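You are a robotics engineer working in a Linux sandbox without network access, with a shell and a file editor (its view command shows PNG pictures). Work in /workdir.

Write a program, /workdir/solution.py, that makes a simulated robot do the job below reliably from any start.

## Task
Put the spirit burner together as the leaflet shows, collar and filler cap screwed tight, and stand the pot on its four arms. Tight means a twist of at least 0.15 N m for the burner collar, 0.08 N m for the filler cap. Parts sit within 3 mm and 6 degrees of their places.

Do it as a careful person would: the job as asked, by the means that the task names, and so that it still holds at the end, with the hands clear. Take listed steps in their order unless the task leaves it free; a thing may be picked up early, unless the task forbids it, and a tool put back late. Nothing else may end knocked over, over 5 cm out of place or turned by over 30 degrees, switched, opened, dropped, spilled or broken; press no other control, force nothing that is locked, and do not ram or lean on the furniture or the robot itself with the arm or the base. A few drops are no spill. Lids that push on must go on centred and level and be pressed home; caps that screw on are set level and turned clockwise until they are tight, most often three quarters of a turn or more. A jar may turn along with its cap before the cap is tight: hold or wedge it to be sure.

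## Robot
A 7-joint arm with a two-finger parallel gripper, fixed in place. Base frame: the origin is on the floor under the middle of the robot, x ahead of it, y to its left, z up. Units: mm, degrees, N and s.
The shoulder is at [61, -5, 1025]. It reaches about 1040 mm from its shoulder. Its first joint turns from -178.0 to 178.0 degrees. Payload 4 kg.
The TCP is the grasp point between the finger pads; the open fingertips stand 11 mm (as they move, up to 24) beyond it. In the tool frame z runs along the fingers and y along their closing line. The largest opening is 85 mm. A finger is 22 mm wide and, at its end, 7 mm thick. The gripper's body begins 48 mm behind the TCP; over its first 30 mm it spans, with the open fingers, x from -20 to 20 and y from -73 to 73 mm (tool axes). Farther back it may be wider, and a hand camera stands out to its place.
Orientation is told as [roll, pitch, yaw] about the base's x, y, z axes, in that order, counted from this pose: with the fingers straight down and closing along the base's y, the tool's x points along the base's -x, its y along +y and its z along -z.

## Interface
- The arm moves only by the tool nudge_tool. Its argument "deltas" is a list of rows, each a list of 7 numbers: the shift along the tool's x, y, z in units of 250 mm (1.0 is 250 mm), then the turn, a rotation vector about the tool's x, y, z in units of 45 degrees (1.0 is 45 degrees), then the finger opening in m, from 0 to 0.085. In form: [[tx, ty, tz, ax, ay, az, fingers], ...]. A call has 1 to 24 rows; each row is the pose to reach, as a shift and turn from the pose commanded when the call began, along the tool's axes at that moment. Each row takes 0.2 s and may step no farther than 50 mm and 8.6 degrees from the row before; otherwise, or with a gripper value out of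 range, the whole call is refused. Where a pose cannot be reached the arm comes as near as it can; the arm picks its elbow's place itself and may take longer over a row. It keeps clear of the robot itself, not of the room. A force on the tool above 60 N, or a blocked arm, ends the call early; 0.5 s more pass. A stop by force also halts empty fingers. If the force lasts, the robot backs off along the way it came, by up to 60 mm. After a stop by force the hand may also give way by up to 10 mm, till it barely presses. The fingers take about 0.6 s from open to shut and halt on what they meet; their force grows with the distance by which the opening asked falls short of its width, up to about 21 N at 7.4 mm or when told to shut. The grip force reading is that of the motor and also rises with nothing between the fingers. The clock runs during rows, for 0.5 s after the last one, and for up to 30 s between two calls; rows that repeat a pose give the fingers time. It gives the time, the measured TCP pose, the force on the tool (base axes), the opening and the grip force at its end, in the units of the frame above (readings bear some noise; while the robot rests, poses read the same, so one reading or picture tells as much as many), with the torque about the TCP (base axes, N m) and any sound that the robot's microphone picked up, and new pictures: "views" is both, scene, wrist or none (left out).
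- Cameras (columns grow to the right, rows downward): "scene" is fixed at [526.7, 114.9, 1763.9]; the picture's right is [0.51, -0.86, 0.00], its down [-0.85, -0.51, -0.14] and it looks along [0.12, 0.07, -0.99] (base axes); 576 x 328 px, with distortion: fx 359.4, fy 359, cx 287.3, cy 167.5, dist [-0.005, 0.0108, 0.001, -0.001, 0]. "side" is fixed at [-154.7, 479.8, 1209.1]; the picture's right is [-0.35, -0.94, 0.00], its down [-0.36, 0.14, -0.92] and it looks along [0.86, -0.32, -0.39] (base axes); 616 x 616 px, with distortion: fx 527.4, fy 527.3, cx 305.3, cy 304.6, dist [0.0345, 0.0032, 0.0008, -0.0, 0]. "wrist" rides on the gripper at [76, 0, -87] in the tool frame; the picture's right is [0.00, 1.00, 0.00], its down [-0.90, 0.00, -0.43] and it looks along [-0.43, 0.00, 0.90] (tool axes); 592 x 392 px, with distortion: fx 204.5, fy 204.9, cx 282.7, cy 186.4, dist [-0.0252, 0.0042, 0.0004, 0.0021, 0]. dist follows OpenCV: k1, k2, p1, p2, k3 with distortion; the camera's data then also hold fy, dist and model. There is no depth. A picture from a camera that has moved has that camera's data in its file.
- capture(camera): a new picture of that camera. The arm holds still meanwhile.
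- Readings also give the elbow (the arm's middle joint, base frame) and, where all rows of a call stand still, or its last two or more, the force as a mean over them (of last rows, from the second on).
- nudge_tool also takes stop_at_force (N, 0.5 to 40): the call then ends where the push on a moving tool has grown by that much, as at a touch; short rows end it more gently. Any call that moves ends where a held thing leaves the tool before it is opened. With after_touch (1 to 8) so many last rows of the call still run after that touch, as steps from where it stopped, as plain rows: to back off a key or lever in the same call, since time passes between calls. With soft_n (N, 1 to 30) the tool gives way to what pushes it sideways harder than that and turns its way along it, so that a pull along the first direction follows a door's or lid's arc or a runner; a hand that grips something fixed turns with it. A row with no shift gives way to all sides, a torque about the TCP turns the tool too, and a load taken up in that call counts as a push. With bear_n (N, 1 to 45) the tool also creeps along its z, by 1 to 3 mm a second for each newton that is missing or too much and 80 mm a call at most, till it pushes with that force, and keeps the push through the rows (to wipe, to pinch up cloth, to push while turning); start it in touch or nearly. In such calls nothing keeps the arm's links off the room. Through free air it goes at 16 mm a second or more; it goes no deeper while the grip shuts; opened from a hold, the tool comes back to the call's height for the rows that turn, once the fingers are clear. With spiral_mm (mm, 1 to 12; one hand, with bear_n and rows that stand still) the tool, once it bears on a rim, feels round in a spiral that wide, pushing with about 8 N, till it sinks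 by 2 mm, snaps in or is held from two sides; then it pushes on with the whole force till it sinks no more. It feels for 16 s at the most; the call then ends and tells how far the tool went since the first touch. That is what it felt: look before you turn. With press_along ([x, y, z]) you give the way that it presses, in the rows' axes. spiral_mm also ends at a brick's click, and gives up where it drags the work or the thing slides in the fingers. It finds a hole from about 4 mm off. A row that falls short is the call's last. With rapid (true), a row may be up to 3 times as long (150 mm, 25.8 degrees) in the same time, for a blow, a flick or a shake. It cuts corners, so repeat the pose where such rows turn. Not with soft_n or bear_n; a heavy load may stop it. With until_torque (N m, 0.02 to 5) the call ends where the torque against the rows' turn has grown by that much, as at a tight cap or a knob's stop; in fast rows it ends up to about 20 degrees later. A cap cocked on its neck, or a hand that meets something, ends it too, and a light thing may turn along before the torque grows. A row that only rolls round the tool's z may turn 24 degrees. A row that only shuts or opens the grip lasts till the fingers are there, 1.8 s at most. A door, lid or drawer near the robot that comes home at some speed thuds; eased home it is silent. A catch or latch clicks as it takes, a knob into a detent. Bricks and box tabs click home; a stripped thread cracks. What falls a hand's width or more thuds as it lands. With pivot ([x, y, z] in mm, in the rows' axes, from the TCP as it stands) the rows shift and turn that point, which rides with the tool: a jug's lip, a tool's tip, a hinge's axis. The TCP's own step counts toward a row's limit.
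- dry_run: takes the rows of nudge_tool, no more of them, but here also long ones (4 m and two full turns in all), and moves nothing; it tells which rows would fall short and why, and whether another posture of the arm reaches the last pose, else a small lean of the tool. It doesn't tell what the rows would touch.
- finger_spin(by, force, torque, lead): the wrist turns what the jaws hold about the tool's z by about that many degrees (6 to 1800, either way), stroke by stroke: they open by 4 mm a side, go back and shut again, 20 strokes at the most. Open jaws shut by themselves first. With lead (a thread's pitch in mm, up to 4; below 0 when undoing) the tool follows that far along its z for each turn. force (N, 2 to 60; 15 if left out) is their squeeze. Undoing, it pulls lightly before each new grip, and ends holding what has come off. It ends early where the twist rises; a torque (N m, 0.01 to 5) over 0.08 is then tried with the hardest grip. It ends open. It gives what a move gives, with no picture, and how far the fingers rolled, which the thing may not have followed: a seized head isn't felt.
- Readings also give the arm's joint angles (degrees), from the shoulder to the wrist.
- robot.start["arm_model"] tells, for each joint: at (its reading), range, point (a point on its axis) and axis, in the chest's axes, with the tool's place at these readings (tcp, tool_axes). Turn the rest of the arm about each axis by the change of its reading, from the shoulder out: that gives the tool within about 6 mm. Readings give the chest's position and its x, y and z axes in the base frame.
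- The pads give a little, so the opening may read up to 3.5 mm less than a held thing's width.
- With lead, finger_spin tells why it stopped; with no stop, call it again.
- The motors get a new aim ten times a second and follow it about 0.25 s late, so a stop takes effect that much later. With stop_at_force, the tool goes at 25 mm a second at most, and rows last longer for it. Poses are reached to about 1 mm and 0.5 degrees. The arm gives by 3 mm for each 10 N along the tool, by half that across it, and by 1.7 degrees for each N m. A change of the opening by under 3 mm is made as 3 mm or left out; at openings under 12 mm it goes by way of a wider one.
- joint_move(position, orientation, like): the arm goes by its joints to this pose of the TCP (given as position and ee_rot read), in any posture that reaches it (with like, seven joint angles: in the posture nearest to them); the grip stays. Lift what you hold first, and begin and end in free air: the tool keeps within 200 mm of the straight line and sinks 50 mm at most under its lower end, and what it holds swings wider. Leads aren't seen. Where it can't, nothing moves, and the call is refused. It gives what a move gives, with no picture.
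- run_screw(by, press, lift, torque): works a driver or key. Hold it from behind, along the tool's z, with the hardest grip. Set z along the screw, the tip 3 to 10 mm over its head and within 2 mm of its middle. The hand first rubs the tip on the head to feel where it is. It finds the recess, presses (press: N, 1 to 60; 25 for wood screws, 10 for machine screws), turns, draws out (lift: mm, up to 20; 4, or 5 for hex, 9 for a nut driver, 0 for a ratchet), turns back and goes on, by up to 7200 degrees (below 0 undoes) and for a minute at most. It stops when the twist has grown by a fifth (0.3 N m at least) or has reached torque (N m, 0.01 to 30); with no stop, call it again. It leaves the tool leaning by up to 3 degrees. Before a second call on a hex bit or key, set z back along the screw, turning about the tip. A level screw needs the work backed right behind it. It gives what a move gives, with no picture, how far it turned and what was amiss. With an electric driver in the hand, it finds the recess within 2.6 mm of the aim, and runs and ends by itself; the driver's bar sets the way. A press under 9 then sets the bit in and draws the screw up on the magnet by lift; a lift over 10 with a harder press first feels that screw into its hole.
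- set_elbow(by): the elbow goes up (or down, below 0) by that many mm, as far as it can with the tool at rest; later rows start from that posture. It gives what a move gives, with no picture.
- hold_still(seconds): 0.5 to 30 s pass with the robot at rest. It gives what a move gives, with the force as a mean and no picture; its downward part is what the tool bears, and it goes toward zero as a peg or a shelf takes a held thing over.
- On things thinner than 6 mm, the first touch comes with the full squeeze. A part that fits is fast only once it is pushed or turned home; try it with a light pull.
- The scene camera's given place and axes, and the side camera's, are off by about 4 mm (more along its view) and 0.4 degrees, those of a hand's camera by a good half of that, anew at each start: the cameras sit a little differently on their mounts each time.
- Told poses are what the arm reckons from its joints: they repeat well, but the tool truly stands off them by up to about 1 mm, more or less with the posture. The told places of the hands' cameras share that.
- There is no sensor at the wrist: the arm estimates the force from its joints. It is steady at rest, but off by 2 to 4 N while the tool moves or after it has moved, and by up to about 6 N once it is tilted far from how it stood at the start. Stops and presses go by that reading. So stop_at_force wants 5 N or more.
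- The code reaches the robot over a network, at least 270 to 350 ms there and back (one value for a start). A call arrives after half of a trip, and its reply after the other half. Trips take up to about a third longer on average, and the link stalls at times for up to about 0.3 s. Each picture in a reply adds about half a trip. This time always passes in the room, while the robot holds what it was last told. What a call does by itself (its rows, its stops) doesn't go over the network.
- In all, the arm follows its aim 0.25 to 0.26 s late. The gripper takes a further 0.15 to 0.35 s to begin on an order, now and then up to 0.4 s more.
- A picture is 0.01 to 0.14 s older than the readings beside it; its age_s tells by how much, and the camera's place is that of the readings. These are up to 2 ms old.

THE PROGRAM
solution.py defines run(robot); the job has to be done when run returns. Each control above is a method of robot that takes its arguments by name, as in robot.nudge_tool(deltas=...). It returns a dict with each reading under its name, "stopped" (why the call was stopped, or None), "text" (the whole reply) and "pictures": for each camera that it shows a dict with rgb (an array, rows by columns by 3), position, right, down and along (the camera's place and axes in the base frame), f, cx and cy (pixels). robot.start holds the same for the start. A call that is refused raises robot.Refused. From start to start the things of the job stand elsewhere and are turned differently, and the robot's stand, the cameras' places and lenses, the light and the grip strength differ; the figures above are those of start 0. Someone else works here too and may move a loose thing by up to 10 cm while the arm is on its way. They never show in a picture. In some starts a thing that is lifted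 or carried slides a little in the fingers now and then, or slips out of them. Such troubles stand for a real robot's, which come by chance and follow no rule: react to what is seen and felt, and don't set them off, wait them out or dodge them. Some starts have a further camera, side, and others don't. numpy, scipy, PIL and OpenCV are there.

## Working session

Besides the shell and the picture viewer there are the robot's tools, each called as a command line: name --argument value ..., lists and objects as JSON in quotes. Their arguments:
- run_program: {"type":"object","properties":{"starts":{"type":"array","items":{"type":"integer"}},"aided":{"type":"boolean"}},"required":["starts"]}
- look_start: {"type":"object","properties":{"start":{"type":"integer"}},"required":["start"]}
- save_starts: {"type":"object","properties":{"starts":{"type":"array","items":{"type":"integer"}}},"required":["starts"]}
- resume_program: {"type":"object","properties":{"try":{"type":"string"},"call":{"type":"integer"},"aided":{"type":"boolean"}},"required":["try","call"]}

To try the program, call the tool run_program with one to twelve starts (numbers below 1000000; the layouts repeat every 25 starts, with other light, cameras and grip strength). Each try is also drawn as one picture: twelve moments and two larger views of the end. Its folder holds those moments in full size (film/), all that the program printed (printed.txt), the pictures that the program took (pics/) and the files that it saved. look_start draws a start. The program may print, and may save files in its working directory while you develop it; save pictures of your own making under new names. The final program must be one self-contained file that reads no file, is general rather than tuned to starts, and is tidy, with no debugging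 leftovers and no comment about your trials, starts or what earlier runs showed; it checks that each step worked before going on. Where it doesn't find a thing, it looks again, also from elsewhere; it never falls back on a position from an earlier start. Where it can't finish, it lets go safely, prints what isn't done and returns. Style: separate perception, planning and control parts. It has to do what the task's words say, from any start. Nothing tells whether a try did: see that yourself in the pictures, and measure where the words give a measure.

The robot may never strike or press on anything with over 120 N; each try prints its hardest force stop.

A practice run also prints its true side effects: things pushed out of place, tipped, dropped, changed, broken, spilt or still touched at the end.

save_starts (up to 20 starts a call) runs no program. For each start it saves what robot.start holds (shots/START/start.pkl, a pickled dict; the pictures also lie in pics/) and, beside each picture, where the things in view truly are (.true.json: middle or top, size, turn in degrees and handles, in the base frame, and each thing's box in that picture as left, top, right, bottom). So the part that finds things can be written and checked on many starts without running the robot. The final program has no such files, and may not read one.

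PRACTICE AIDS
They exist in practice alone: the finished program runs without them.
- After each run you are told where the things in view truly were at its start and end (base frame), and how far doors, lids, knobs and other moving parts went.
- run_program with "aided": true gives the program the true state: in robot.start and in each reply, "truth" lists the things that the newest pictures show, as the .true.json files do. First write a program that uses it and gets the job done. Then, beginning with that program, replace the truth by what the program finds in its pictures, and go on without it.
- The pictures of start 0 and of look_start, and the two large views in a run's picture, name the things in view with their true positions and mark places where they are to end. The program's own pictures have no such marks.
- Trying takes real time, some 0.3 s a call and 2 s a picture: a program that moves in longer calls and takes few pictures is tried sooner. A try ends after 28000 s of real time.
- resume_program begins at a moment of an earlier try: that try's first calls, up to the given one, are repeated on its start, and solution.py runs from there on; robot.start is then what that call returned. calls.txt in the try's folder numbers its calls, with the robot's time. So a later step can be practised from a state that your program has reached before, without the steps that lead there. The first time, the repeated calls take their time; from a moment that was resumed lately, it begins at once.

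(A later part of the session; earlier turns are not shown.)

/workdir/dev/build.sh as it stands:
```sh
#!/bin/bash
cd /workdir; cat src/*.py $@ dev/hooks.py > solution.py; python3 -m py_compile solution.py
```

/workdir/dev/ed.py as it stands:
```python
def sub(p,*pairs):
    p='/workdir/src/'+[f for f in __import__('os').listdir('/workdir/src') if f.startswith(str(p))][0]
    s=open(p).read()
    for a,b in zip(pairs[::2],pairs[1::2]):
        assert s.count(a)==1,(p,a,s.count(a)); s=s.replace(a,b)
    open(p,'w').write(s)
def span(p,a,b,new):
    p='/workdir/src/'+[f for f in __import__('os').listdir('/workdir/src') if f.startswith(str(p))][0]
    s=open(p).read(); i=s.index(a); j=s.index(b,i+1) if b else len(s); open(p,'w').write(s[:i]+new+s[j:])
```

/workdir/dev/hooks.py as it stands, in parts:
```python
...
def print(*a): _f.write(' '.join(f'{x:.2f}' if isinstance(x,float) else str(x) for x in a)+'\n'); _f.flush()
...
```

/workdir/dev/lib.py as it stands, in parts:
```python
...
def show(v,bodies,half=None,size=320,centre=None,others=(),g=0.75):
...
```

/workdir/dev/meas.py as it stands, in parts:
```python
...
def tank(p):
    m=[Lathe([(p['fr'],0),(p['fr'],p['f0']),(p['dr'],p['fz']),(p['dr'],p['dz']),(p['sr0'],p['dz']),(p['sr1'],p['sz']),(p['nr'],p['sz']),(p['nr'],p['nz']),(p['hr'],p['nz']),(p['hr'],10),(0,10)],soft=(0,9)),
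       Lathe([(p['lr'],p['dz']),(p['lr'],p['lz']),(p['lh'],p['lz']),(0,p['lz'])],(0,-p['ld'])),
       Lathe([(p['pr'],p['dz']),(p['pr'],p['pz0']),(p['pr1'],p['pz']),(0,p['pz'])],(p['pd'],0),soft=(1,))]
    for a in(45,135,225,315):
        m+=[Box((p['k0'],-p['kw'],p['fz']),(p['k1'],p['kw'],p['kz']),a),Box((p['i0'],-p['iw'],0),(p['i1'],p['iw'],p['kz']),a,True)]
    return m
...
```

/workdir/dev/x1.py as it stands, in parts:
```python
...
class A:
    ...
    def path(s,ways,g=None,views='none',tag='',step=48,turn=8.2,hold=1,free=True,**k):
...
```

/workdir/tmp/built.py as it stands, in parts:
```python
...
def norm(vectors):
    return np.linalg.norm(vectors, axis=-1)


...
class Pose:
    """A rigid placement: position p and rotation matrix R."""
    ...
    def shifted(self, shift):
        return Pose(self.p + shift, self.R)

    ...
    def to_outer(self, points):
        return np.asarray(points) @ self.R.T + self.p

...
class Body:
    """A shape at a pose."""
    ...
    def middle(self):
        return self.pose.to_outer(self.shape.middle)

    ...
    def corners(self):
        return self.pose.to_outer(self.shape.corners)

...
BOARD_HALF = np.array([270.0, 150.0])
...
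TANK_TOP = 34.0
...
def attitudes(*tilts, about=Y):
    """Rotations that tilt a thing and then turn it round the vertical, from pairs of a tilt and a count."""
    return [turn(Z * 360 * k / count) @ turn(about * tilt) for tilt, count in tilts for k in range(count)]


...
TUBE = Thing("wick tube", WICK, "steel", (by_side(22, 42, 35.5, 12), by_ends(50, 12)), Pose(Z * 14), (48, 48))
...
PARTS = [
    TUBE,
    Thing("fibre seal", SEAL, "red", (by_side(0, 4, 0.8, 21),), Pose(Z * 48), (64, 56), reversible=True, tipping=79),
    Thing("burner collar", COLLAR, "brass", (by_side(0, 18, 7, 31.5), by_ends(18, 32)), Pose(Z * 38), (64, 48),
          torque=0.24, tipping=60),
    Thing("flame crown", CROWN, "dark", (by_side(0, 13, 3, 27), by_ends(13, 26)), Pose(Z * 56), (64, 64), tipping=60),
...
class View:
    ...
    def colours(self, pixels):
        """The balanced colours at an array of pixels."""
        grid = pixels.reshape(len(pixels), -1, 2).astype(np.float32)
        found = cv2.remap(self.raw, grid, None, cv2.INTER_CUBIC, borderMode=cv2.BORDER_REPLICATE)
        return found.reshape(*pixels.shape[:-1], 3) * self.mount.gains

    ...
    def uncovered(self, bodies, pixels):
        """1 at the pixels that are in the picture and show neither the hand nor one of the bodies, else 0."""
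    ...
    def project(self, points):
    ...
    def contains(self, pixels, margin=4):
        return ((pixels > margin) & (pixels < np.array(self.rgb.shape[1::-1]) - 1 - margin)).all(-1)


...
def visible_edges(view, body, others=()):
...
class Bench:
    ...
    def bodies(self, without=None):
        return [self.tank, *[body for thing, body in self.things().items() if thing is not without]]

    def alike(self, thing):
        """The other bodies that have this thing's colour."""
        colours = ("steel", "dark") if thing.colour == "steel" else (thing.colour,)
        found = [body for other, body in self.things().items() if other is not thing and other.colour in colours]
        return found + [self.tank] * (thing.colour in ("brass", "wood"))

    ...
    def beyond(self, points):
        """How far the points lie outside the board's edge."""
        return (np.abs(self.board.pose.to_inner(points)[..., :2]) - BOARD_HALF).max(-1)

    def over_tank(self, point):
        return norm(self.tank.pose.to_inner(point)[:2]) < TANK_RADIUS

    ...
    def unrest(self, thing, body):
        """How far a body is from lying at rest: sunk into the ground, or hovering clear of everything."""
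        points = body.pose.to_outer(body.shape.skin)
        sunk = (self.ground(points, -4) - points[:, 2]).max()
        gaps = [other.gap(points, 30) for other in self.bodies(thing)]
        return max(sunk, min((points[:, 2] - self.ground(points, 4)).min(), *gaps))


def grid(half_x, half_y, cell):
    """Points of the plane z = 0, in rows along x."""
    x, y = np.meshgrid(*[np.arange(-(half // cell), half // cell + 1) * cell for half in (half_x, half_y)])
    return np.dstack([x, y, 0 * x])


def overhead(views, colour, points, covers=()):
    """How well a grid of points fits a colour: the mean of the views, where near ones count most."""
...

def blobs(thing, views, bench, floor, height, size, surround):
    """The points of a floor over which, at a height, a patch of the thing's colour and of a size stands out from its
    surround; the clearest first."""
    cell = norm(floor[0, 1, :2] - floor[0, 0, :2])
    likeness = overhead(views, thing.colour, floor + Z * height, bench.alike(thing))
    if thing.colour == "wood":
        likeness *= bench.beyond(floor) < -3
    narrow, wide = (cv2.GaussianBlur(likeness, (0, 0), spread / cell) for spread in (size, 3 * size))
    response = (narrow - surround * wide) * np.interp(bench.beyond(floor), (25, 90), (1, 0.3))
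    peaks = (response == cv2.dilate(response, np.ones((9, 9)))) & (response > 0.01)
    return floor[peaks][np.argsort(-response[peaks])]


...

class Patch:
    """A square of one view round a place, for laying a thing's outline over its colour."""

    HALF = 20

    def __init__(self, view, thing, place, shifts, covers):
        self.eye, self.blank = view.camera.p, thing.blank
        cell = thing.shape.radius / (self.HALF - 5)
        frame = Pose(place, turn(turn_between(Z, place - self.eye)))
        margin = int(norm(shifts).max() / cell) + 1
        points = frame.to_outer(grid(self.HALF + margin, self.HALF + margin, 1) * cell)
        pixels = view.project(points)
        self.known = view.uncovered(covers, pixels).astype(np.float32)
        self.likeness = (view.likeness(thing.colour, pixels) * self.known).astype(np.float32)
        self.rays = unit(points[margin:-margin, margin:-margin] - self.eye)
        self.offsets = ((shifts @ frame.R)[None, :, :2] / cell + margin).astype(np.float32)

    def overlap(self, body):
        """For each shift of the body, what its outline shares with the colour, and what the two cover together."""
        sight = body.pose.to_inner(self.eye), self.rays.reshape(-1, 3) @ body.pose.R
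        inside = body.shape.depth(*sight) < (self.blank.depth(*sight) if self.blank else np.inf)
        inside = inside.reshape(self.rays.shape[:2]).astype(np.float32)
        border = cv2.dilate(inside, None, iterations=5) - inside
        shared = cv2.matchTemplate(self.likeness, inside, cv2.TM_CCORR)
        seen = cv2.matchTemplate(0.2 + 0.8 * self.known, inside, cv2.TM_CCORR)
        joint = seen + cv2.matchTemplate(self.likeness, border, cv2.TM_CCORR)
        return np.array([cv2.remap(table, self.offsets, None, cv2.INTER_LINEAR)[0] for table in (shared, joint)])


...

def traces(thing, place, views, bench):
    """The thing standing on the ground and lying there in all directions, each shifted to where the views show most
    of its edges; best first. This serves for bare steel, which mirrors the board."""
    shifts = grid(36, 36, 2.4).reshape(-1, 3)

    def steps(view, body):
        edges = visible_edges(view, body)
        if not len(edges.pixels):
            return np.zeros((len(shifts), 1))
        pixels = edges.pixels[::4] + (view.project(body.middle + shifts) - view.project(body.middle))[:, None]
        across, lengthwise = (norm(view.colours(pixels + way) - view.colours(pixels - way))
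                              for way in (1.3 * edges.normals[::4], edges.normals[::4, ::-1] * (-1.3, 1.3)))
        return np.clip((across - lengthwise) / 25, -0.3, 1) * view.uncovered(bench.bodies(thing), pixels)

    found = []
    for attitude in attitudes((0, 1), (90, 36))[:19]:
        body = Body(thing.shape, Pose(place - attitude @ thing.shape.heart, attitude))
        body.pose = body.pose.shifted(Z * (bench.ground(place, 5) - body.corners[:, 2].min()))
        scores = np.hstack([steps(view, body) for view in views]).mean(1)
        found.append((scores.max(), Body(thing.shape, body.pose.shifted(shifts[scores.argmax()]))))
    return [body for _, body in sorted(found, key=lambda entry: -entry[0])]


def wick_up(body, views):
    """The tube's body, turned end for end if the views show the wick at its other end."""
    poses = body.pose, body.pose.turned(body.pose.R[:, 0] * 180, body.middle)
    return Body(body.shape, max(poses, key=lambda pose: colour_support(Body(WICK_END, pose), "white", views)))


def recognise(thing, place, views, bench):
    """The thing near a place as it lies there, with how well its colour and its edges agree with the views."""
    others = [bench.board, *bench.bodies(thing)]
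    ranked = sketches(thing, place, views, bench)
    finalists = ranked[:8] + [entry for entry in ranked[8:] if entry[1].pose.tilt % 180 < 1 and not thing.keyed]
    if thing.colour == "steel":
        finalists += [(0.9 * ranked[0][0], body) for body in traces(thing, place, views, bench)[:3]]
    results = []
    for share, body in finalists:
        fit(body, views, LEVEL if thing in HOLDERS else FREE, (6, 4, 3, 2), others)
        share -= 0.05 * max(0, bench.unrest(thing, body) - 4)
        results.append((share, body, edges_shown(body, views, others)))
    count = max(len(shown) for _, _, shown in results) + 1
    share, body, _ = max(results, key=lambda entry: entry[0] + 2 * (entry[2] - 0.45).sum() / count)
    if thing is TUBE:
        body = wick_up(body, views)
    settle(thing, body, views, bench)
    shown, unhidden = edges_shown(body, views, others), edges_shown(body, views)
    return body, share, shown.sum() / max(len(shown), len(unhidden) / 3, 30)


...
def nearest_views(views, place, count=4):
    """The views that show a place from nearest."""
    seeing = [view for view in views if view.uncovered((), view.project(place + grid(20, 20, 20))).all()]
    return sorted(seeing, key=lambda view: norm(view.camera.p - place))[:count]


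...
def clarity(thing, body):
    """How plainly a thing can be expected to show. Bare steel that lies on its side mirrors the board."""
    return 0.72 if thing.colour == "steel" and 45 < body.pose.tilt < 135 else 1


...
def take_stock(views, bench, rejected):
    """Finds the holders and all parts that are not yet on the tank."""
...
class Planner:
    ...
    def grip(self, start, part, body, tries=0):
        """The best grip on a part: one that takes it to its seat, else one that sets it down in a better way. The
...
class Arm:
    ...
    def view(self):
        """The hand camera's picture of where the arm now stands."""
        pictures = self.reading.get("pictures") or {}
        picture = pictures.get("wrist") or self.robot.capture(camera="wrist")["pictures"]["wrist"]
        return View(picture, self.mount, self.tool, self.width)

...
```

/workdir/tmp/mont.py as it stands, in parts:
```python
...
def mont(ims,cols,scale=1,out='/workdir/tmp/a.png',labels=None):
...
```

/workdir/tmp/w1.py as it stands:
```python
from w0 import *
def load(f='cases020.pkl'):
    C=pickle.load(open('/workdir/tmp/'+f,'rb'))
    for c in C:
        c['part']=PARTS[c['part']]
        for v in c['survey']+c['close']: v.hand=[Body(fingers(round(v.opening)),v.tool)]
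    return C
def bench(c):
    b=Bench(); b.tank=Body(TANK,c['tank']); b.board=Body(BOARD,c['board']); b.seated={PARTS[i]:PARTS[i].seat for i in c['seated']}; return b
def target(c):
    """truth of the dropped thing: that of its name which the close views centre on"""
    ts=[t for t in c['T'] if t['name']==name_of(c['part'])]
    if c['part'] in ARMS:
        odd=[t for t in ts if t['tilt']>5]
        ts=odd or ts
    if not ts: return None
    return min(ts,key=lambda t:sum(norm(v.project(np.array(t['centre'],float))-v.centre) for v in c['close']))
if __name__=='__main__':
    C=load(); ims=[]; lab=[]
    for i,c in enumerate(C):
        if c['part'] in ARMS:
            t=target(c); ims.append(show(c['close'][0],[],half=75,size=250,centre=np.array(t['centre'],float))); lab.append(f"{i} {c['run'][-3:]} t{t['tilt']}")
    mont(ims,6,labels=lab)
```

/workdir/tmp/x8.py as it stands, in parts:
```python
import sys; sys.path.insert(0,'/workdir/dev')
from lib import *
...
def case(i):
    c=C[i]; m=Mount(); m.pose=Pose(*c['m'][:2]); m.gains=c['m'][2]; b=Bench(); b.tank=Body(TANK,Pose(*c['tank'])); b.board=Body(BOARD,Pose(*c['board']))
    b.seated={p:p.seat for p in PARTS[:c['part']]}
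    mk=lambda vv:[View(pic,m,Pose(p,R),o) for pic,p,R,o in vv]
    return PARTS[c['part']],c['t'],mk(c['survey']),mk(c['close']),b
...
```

```bash
cd /workdir; python3 - <<'E'
import sys; sys.path.insert(0,'/workdir/dev')
from ed import *
span(4,'def blobs(','class Patch:','''def sieves(thing):
    """The ways in which a thing stands out: each a colour, a height, a size and the weight of its surround."""
    if thing is TUBE:
        # Of a standing tube it is the wick that shows, of a lying one its sheen.
        return [("white", 48, 4, 1.5), ("white", 8, 4, 2)]
    height, size = min(thing.shape.middle[2], 20), 0.45 * min(thing.shape.radius, 65)
    return [(thing.colour, height, size, surround) for surround in (2, 1)]


def blobs(thing, views, bench, floor, sieve):
    """The places over a floor at which a patch stands out as the sieve tells; the clearest first."""
    colour, height, size, surround = sieve
    cell = norm(floor[0, 1, :2] - floor[0, 0, :2])
    likeness = overhead(views, colour, floor + Z * height, bench.alike(thing))
    if colour == "wood":
        likeness *= bench.beyond(floor) < -3
    narrow, wide = (cv2.GaussianBlur(likeness, (0, 0), spread / cell) for spread in (size, 3 * size))
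    response = (narrow - surround * wide) * np.interp(bench.beyond(floor), (25, 90), (1, 0.3))
    peaks = (response == cv2.dilate(response, np.ones((9, 9)))) & (response > 0.01)
    return floor[peaks][np.argsort(-response[peaks])] + Z * min(height, 20)


def spots(thing, views, bench):
    """The places where a thing may be, on the ground or on the burner, the likeliest first."""
    ground = bench.board.pose.to_outer(grid(*(BOARD_HALF + 90), 2))
    ground[..., 2] = bench.ground(ground)
    top = bench.tank.pose.to_outer(grid(120, 120, 2) + Z * TANK_TOP)
    ranked = [entry for sieve in sieves(thing) for entry in enumerate(blobs(thing, views, bench, ground, sieve)[:5])]
    for floor, sieve in itertools.product((top, top + Z * 20), reversed(sieves(thing))):
        raised = [place for place in blobs(thing, views, bench, floor, sieve) if bench.over_tank(place)]
        ranked += enumerate(raised[:1], 1)
    places = []
    for _, place in sorted(ranked, key=lambda entry: entry[0]):
        if all(norm(place - other) > 8 for other in places):
            places.append(place)
    return places[:10]


''')
span(4,'def traces(','def wick_up','''def traces(thing, place, views, bench):
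    """The thing standing, leaning and lying in all directions, each shifted to where the views show most of its
    edges; best first. This serves for bare steel, which mirrors what is round it."""
    def steps(view, body, shifts):
        edges = visible_edges(view, body)
        if not len(edges.pixels):
            return np.zeros((len(shifts), 1))
        pixels = edges.pixels[::4] + (view.project(body.middle + shifts) - view.project(body.middle))[:, None]
        across, lengthwise = (norm(view.colours(pixels + way) - view.colours(pixels - way))
                              for way in (1.3 * edges.normals[::4], edges.normals[::4, ::-1] * (-1.3, 1.3)))
        return np.clip((across - lengthwise) / 25, -0.3, 1) * view.uncovered(bench.bodies(thing), pixels)

    raised, found = place[2] > bench.level + TANK_TOP, []
    for attitude in attitudes((0, 1), *[(18, 6), (36, 10)] * int(raised)) + attitudes((90, 36))[:18]:
        body = Body(thing.shape, Pose(place - attitude @ thing.shape.heart, attitude))
        rises = range(-12, 13, 6) if raised else [bench.ground(place, 5) - body.corners[:, 2].min()]
        shifts = np.vstack([grid(36, 36, 2.4).reshape(-1, 3) + Z * rise for rise in rises])
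        scores = np.hstack([steps(view, body, shifts) for view in views]).mean(1)
        found.append((scores.max(), Body(thing.shape, body.pose.shifted(shifts[scores.argmax()]))))
    return [body for _, body in sorted(found, key=lambda entry: -entry[0])]


''')
sub(4,'finalists += [(0.9 * ranked[0][0], body)','finalists += [(max(0.9 * ranked[0][0], 0.3), body)')
E
(timeout 570 python3 tmp/x8.py 0 32 33 23 24 29 39 40 9 13 14 > tmp/o1.txt & sleep 3; timeout 570 python3 tmp/x8.py 1 32 33 23 24 29 39 40 9 13 14 > tmp/o2.txt; wait); cat tmp/o1.txt tmp/o2.txt | sort -n
```

```text
9 164 tube [-26 -24  57] 0 | e1 t0 43s
13 173 tube [-53 -48  61] 0 | e0 t1 49s
14 173 tube [-54 -48  61] 0 | e0 t0 48s
23 215 tube [-144   16    6] 90 | e1 t89 44s
24 215 tube [-145   16    6] 90 | e1 t89 55s
29 219 tube [-33 202   6] 90 | e1 t89 52s
32 220 guard [-22 -46  62] 16 | e1 t17 35s
33 220 guard [-22 -46  62] 16 | e310 t89 38s
39 223 tube [-323  -88   -6] 90 | e7 t90 44s
40 223 tube [-323  -88   -6] 90 | e7 t92 47s
```

```bash
cd /workdir; python3 - <<'E'
import sys; sys.path.insert(0,'/workdir/dev')
from ed import *
sub(4,'''        finalists += [(max(0.9 * ranked[0][0], 0.3), body) for body''','''        # On the tank it mirrors the brass, so there a lack of its own colour says little.
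        share = max(0.9 * ranked[0][0], 0.3 * bench.over_tank(place))
        finalists += [(share, body) for body''')
E
cat > tmp/x11.py <<'E'
import sys; sys.path.insert(0,'/workdir/tmp')
from x8 import *
for i in map(int,sys.argv[1:]):
    p,t,sv,cl,b=case(i); c=np.array(t['centre'],float)
    take_stock(sv,b,collections.defaultdict(list)); b.loose.pop(p,None)
    for q in spots(p,sv,b):
        nv=nearest_views(sv,q)
        if not nv: continue
        body,share,sup=recognise(p,q,nv,b); print(i,(q-c).round(),len(nv),'->',(body.middle-c).round(),round(body.pose.tilt),round(float(share),2),round(sup,2),b.beyond(body.middle).round(),round(b.unrest(p,body)))
        if norm(q-c)<40: print('     ',[((x.middle-c).round(),round(x.pose.tilt)) for x in traces(p,q,nv,b)[:5]])
E
python3 tmp/x11.py 33
```

```text
33 [ 49. 306. -55.] 3 -> [ 72. 322. -39.] 35 0.62 0.35 108.0 3
33 [284. -79. -43.] 3 -> [310. -97. -35.] 87 0.37 0.49 -4.0 3
33 [122. 241. -55.] 3 -> [ 98. 265. -45.] 81 0.56 0.49 86.0 3
33 [-268.   51.  -55.] 3 -> [-299.   74.  -40.] 89 0.45 0.43 29.0 5
33 [  2. -19.  -9.] 2 -> [ 21. -22. -23.] 20 0.3 0.48 -129.0 -12
      [(array([ 21., -23., -21.]), 18), (array([ 23., -23., -21.]), 18), (array([-25., -47.,  -9.]), 90), (array([ 16., -16.,   3.]), 36), (array([ 23., -35.,   3.]), 90)]
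33 [ 14. -20.  11.] 2 -> [ 2. -3. -1.] 24 0.16 0.69 -129.0 0
      [(array([ 22., -15.,  -1.]), 36), (array([-12., -51.,  17.]), 90), (array([-19.,   6.,  17.]), 18), (array([ 0., -8., 11.]), 36), (array([-19., -56.,  17.]), 90)]
33 [412. -49. -55.] 2 -> [429. -47. -41.] 80 0.39 0.45 100.0 1
33 [ 302. -211.  -55.] 4 -> [ 263. -228.  -41.] 85 0.5 0.4 55.0 3
33 [-12. -13. -43.] 4 -> [-29. -47. -33.] 88 0.3 0.3 -76.0 0
```

```bash
cd /workdir; python3 - <<'E'
import sys; sys.path.insert(0,'/workdir/dev')
from ed import *
span(4,'        # On the tank it mirrors','    results = []','''        finalists += [(0.9 * ranked[0][0], body) for body in traces(thing, place, views, bench)[:3]]
        # On the tank it mirrors the brass, so there a lack of its own colour says little.
        finalists = [(max(share, 0.3 * bench.over_tank(place)), body) for share, body in finalists]
''')
sub(4,'''    """How plainly a thing can be expected to show. Bare steel that lies on its side mirrors the board."""
    return 0.72 if thing.colour == "steel" and 45 < body.pose.tilt < 135 else 1''','''    """How plainly a thing can be expected to show. Bare steel that leans or lies mirrors what is under it."""
    return 0.72 if thing.colour == "steel" and 10 < body.pose.tilt < 170 else 1''')
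E
(python3 tmp/x8.py 0 > tmp/o1.txt & sleep 3; python3 tmp/x8.py 1 > tmp/o2.txt; wait); cat tmp/o1.txt tmp/o2.txt | sort -n | cut -d' ' -f1,3- | sed 's/  */ /g' > tmp/steel_after.txt
```

```text
Still running in the background as job /tmp/bash_jobs.1000/66434836b56f (pid 12677).
```

```bash
cd /workdir; cut -d'|' -f2 tmp/steel_after.txt | paste -d' ' <(cut -d' ' -f1 tmp/steel_after.txt) - | tr '\n' ';'; echo; cd tmp; (python3 w7.py 0 > o1.txt & sleep 3; python3 w7.py 1 > o2.txt; wait); cat o1.txt o2.txt | sort -n > w7_after.txt
```

```text
0  e1 t0 16s;1  e1 t0 close e1 t0 0.55 0.74 20s;2  e0 t0 27s;3  e0 t0 close e0 t0 0.50 0.73 21s;4  e1 t0 16s;5  e1 t1 14s;6  e1 t2 14s;7  e0 t0 40s;8  e0 t0 close e0 t0 0.48 0.55 49s;9  e1 t0 41s;10  e1 t1 45s;11  e0 t0 19s;12  e1 t0 19s;13  e1 t2 55s;14  e0 t0 54s;15  e1 t0 close e1 t0 0.57 0.71 20s;16  e1 t89 23s;17  e1 t90 31s;18  e10 t88 close e3 t92 0.39 0.41 48s;19  e9 t92 50s;20  e1 t0 close e1 t0 0.71 0.82 9s;21  e1 t87 close e5 t93 0.41 0.38 53s;22  e3 t91 close e1 t88 0.41 0.56 53s;23  e1 t89 38s;24  e1 t89 48s;25  e1 t0 close e1 t0 0.72 0.76 20s;26  e0 t0 close e1 t0 0.45 0.74 38s;27  e0 t0 close e0 t0 0.76 0.82 9s;28  e1 t101 close e4 t94 0.36 0.47 45s;29  e1 t89 50s;30  e2 t90 close e1 t88 0.38 0.53 48s;31  e1 t0 close e1 t0 0.40 0.57 46s;32  e1 t17 32s;33  e3 t24 34s;34  e2 t0 close e1 t0 0.61 0.75 21s;35  e1 t0 close e0 t0 0.50 0.82 19s;36  e1 t15 close e2 t18 0.47 0.62 19s;37  e0 t18 close e1 t20 0.55 0.66 18s;38  e1 t90 close e1 t87 0.42 0.59 40s;39  e7 t90 38s;40  e7 t92 36s;41  e1 t0 close e1 t0 0.75 0.80 8s;
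Still running in the background as job /tmp/bash_jobs.1000/1a3ffda99c08 (pid 12748).
```

```bash
cd /workdir/tmp; wc -l w7_after.txt; grep -v ' seat True' w7_after.txt | awk '{ok=($0 ~ / e[0-3] close e[0-3] /) && ($0 ~ /\[\]/); if(!ok) print}' | cut -c1-120
```

```text
53 w7_after.txt
2 pot arm 1 e4 close e1 t90/90 0.70 0.82 [] 56
29 wick tube e1 close e13 t179/0 0.30 0.38 [] 15
30 burner collar e0 close e1 t90/90 0.85 0.77 ['-pot'] 20
33 pot arm 1 e1 close e0 t35/35 0.52 0.64 ['-pot'] 67
57 pot arm 4 e1 close e19 t90/35 0.47 0.81 [] 97
```

```bash
cd /workdir; mv src src_new; cp -r tmp/src_027 src; cd tmp; (python3 w7.py 0 30 33 57 29 > o1.txt & sleep 3; python3 w7.py 1 30 33 57 29 > o2.txt; wait); cd ..; rm -r src; mv src_new src; cat tmp/o1.txt tmp/o2.txt; cd tmp; python3 - <<'E'
from w1 import *
C=load(); ims=[]
c=C[30]; b=bench(c); t=[u for u in c['T'] if u['name']=='one cup pot'][0]; tc=np.array(t['centre'],float); print(c['run'],t,b.beyond(tc),len(nearest_views(c['survey'],tc)))
P=PARTS[-1]
for q in spots(P,c['survey'],b):
    nv=nearest_views(c['survey'],q)
    if nv:
        body,share,sup=recognise(P,q,nv,b); print((q-tc).round(),len(nv),(body.middle-tc).round(),round(float(share),2),round(sup,2))
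    else: print((q-tc).round(),'no views')
ims+=[show(v,[],centre=tc,half=100,size=200) for v in c['survey'] if v.contains(v.project(tc))][:3]
c=C[57]; t=target(c); tc=np.array(t['centre'],float)
ims+=[show(v,[],centre=tc,half=70,size=200) for v in c['close']]
mont(ims,6)
E
```

```text
30 burner collar e0 close e1 t90/90 0.85 0.77 ['-pot'] 22
57 pot arm 4 e1 close e19 t90/35 0.47 0.81 [] 107
33 pot arm 1 e1 close e0 t35/35 0.52 0.64 ['-pot'] 70
29 wick tube e1 close e13 t179/0 0.30 0.38 [] 17
020_start152 {'name': 'one cup pot', 'centre': [781.0, 198.0, 778.0], 'size': [133.0, 62.0, 82.0], 'yaw': -53.0, 'tilt': 0, 'foot_top_z': [737.0, 819.0]} -8.549659952182964 1
[ 28. -36. -21.] 1 [ 35. -45.  -0.] 0.25 0.37
[-217.  191.  -21.] 4 [-250.  210.    6.] 0.07 0.17
[-235.   10.   13.] 4 [-214.  -34.    8.] 0.04 0.27
[-230.   14.   33.] 4 [-215.  -33.    9.] 0.04 0.29
[-154. -162.  -21.] 4 [-151. -134.    6.] -0.05 0.29
[-245.   10.  -21.] 4 [-219.  -32.    5.] 0.05 0.24
[-368.  301.  -33.] 4 [-364.  288.  -12.] 0.07 0.21
```

View /workdir/tmp/a.png

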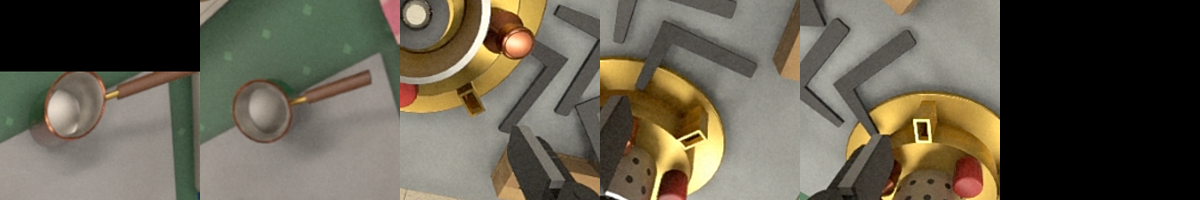

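```bash
cd /workdir; cat dev/e9.py
```

```text
# ---- drop experiment
_travel=Job.travel
def travel(self,goal,look=False):
    arm=self.arm
    if self.grip and self.grip.part in self.drops:
        self.drops.discard(self.grip.part); part=self.grip.part
        poses=self.planner.route(arm.aim,goal,arm.roll,arm.opening,self.grip)
        k=self.rs.randint(0,len(poses)+1)
        if k>12: arm.send(poses[:k-12]); poses=poses[k-12:]; k=12
        path=(poses+poses[-1:]*6)[:k+5]; rows=arm.rows(path); arm.opening=min(85,self.grip.width+16)
        for r in rows[k:]: r[6]=arm.opening/1000
        arm.order('nudge_tool',deltas=rows,views='none'); arm.aim=arm.tool
        print('DROP',part.name,k,len(poses),self.bench.tank.pose.to_inner((arm.aim@self.grip.held).p))
        self.grip=None; self.dropped=part.name
        raise Mishap('dropped')
    _travel(self,goal,look)
Job.travel=travel
_survey=Job.survey
def survey(self):
    dropped=getattr(self,'dropped',None); self.dropped=None
    _survey(self)
    if dropped:
        part=[p for p in PARTS if p.name==dropped][0]
        if part in ARMS:
            known=[b.middle for p,b in self.bench.things().items() if p in ARMS and (p in self.bench.seated or p in self.bench.stowed)]
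            seen=[t for _,r in LOG[-8:] for t in r['truth'] or [] if t['name']=='pot arm' and all(norm(k-t['centre'])>8 for k in known)]
            t=seen[-1] if seen else None
        else: t=TRUTH.get({'pot':'one cup pot'}.get(part.name,part.name))
        if t:
            print('LIES',part.name,self.bench.tank.pose.to_inner(t['centre']),t['tilt'],dev_err(part,self.bench.things()[part]) if part in self.bench.things() else 'MISSING')
            if part not in self.bench.things():
                TAG[0]='lies '+part.name
                self.look_from(self.planner.lookouts(self.arm.aim,Body(part.shape,Pose(np.array(t['centre'])-part.shape.middle)),3))
Job.survey=survey
def run(robot):
    job=Job(robot); job.drops=set()
    job.arrive(); job.survey()
    job.rs=np.random.RandomState(int(abs(job.bench.tank.pose.p[0])*1000)%100000)
    job.drops={p for p in PARTS if job.rs.rand()<(0.45 if p.name in('pot','wick tube') else 0.2 if p in ARMS else 0.25)}
    for _ in range(4):
        try: job.assemble(); break
        except Stuck as e:
            p=job.next_part(); print('STUCK',e); job.done.add(p)
            if p.name=='burner collar': job.done.add(PARTS[3])
            if p in ARMS: job.done.add(PARTS[-1])
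            job.withdraw()
    job.withdraw()
```

```bash
cd /workdir; python3 - <<'E'
s=open('dev/e9.py').read()
s=s.replace("if self.grip and self.grip.part in self.drops:\n        self.drops.discard(self.grip.part); part=self.grip.part",
"if self.grip and self.grip.goal=='seat' and self.drops.get(self.grip.part):\n        part=self.grip.part; self.drops[part]-=1; self.tries[part]=0")
s=s.replace("k=self.rs.randint(0,len(poses)+1)","k=self.rs.randint(len(poses)//4,len(poses)*4//5+1)")
s=s.replace("job.drops=set()","job.drops={}")
i=s.index("    job.drops={p for"); j=s.index("    for _ in range(4)")
s=s[:i]+"    job.drops={TUBE:2,PARTS[5]:2}; job.done=set(PARTS[6:])\n"+s[j:]
open('dev/e12.py','w').write(s)
E
dev/build.sh dev/e12.py
```

```text
(no output)
```

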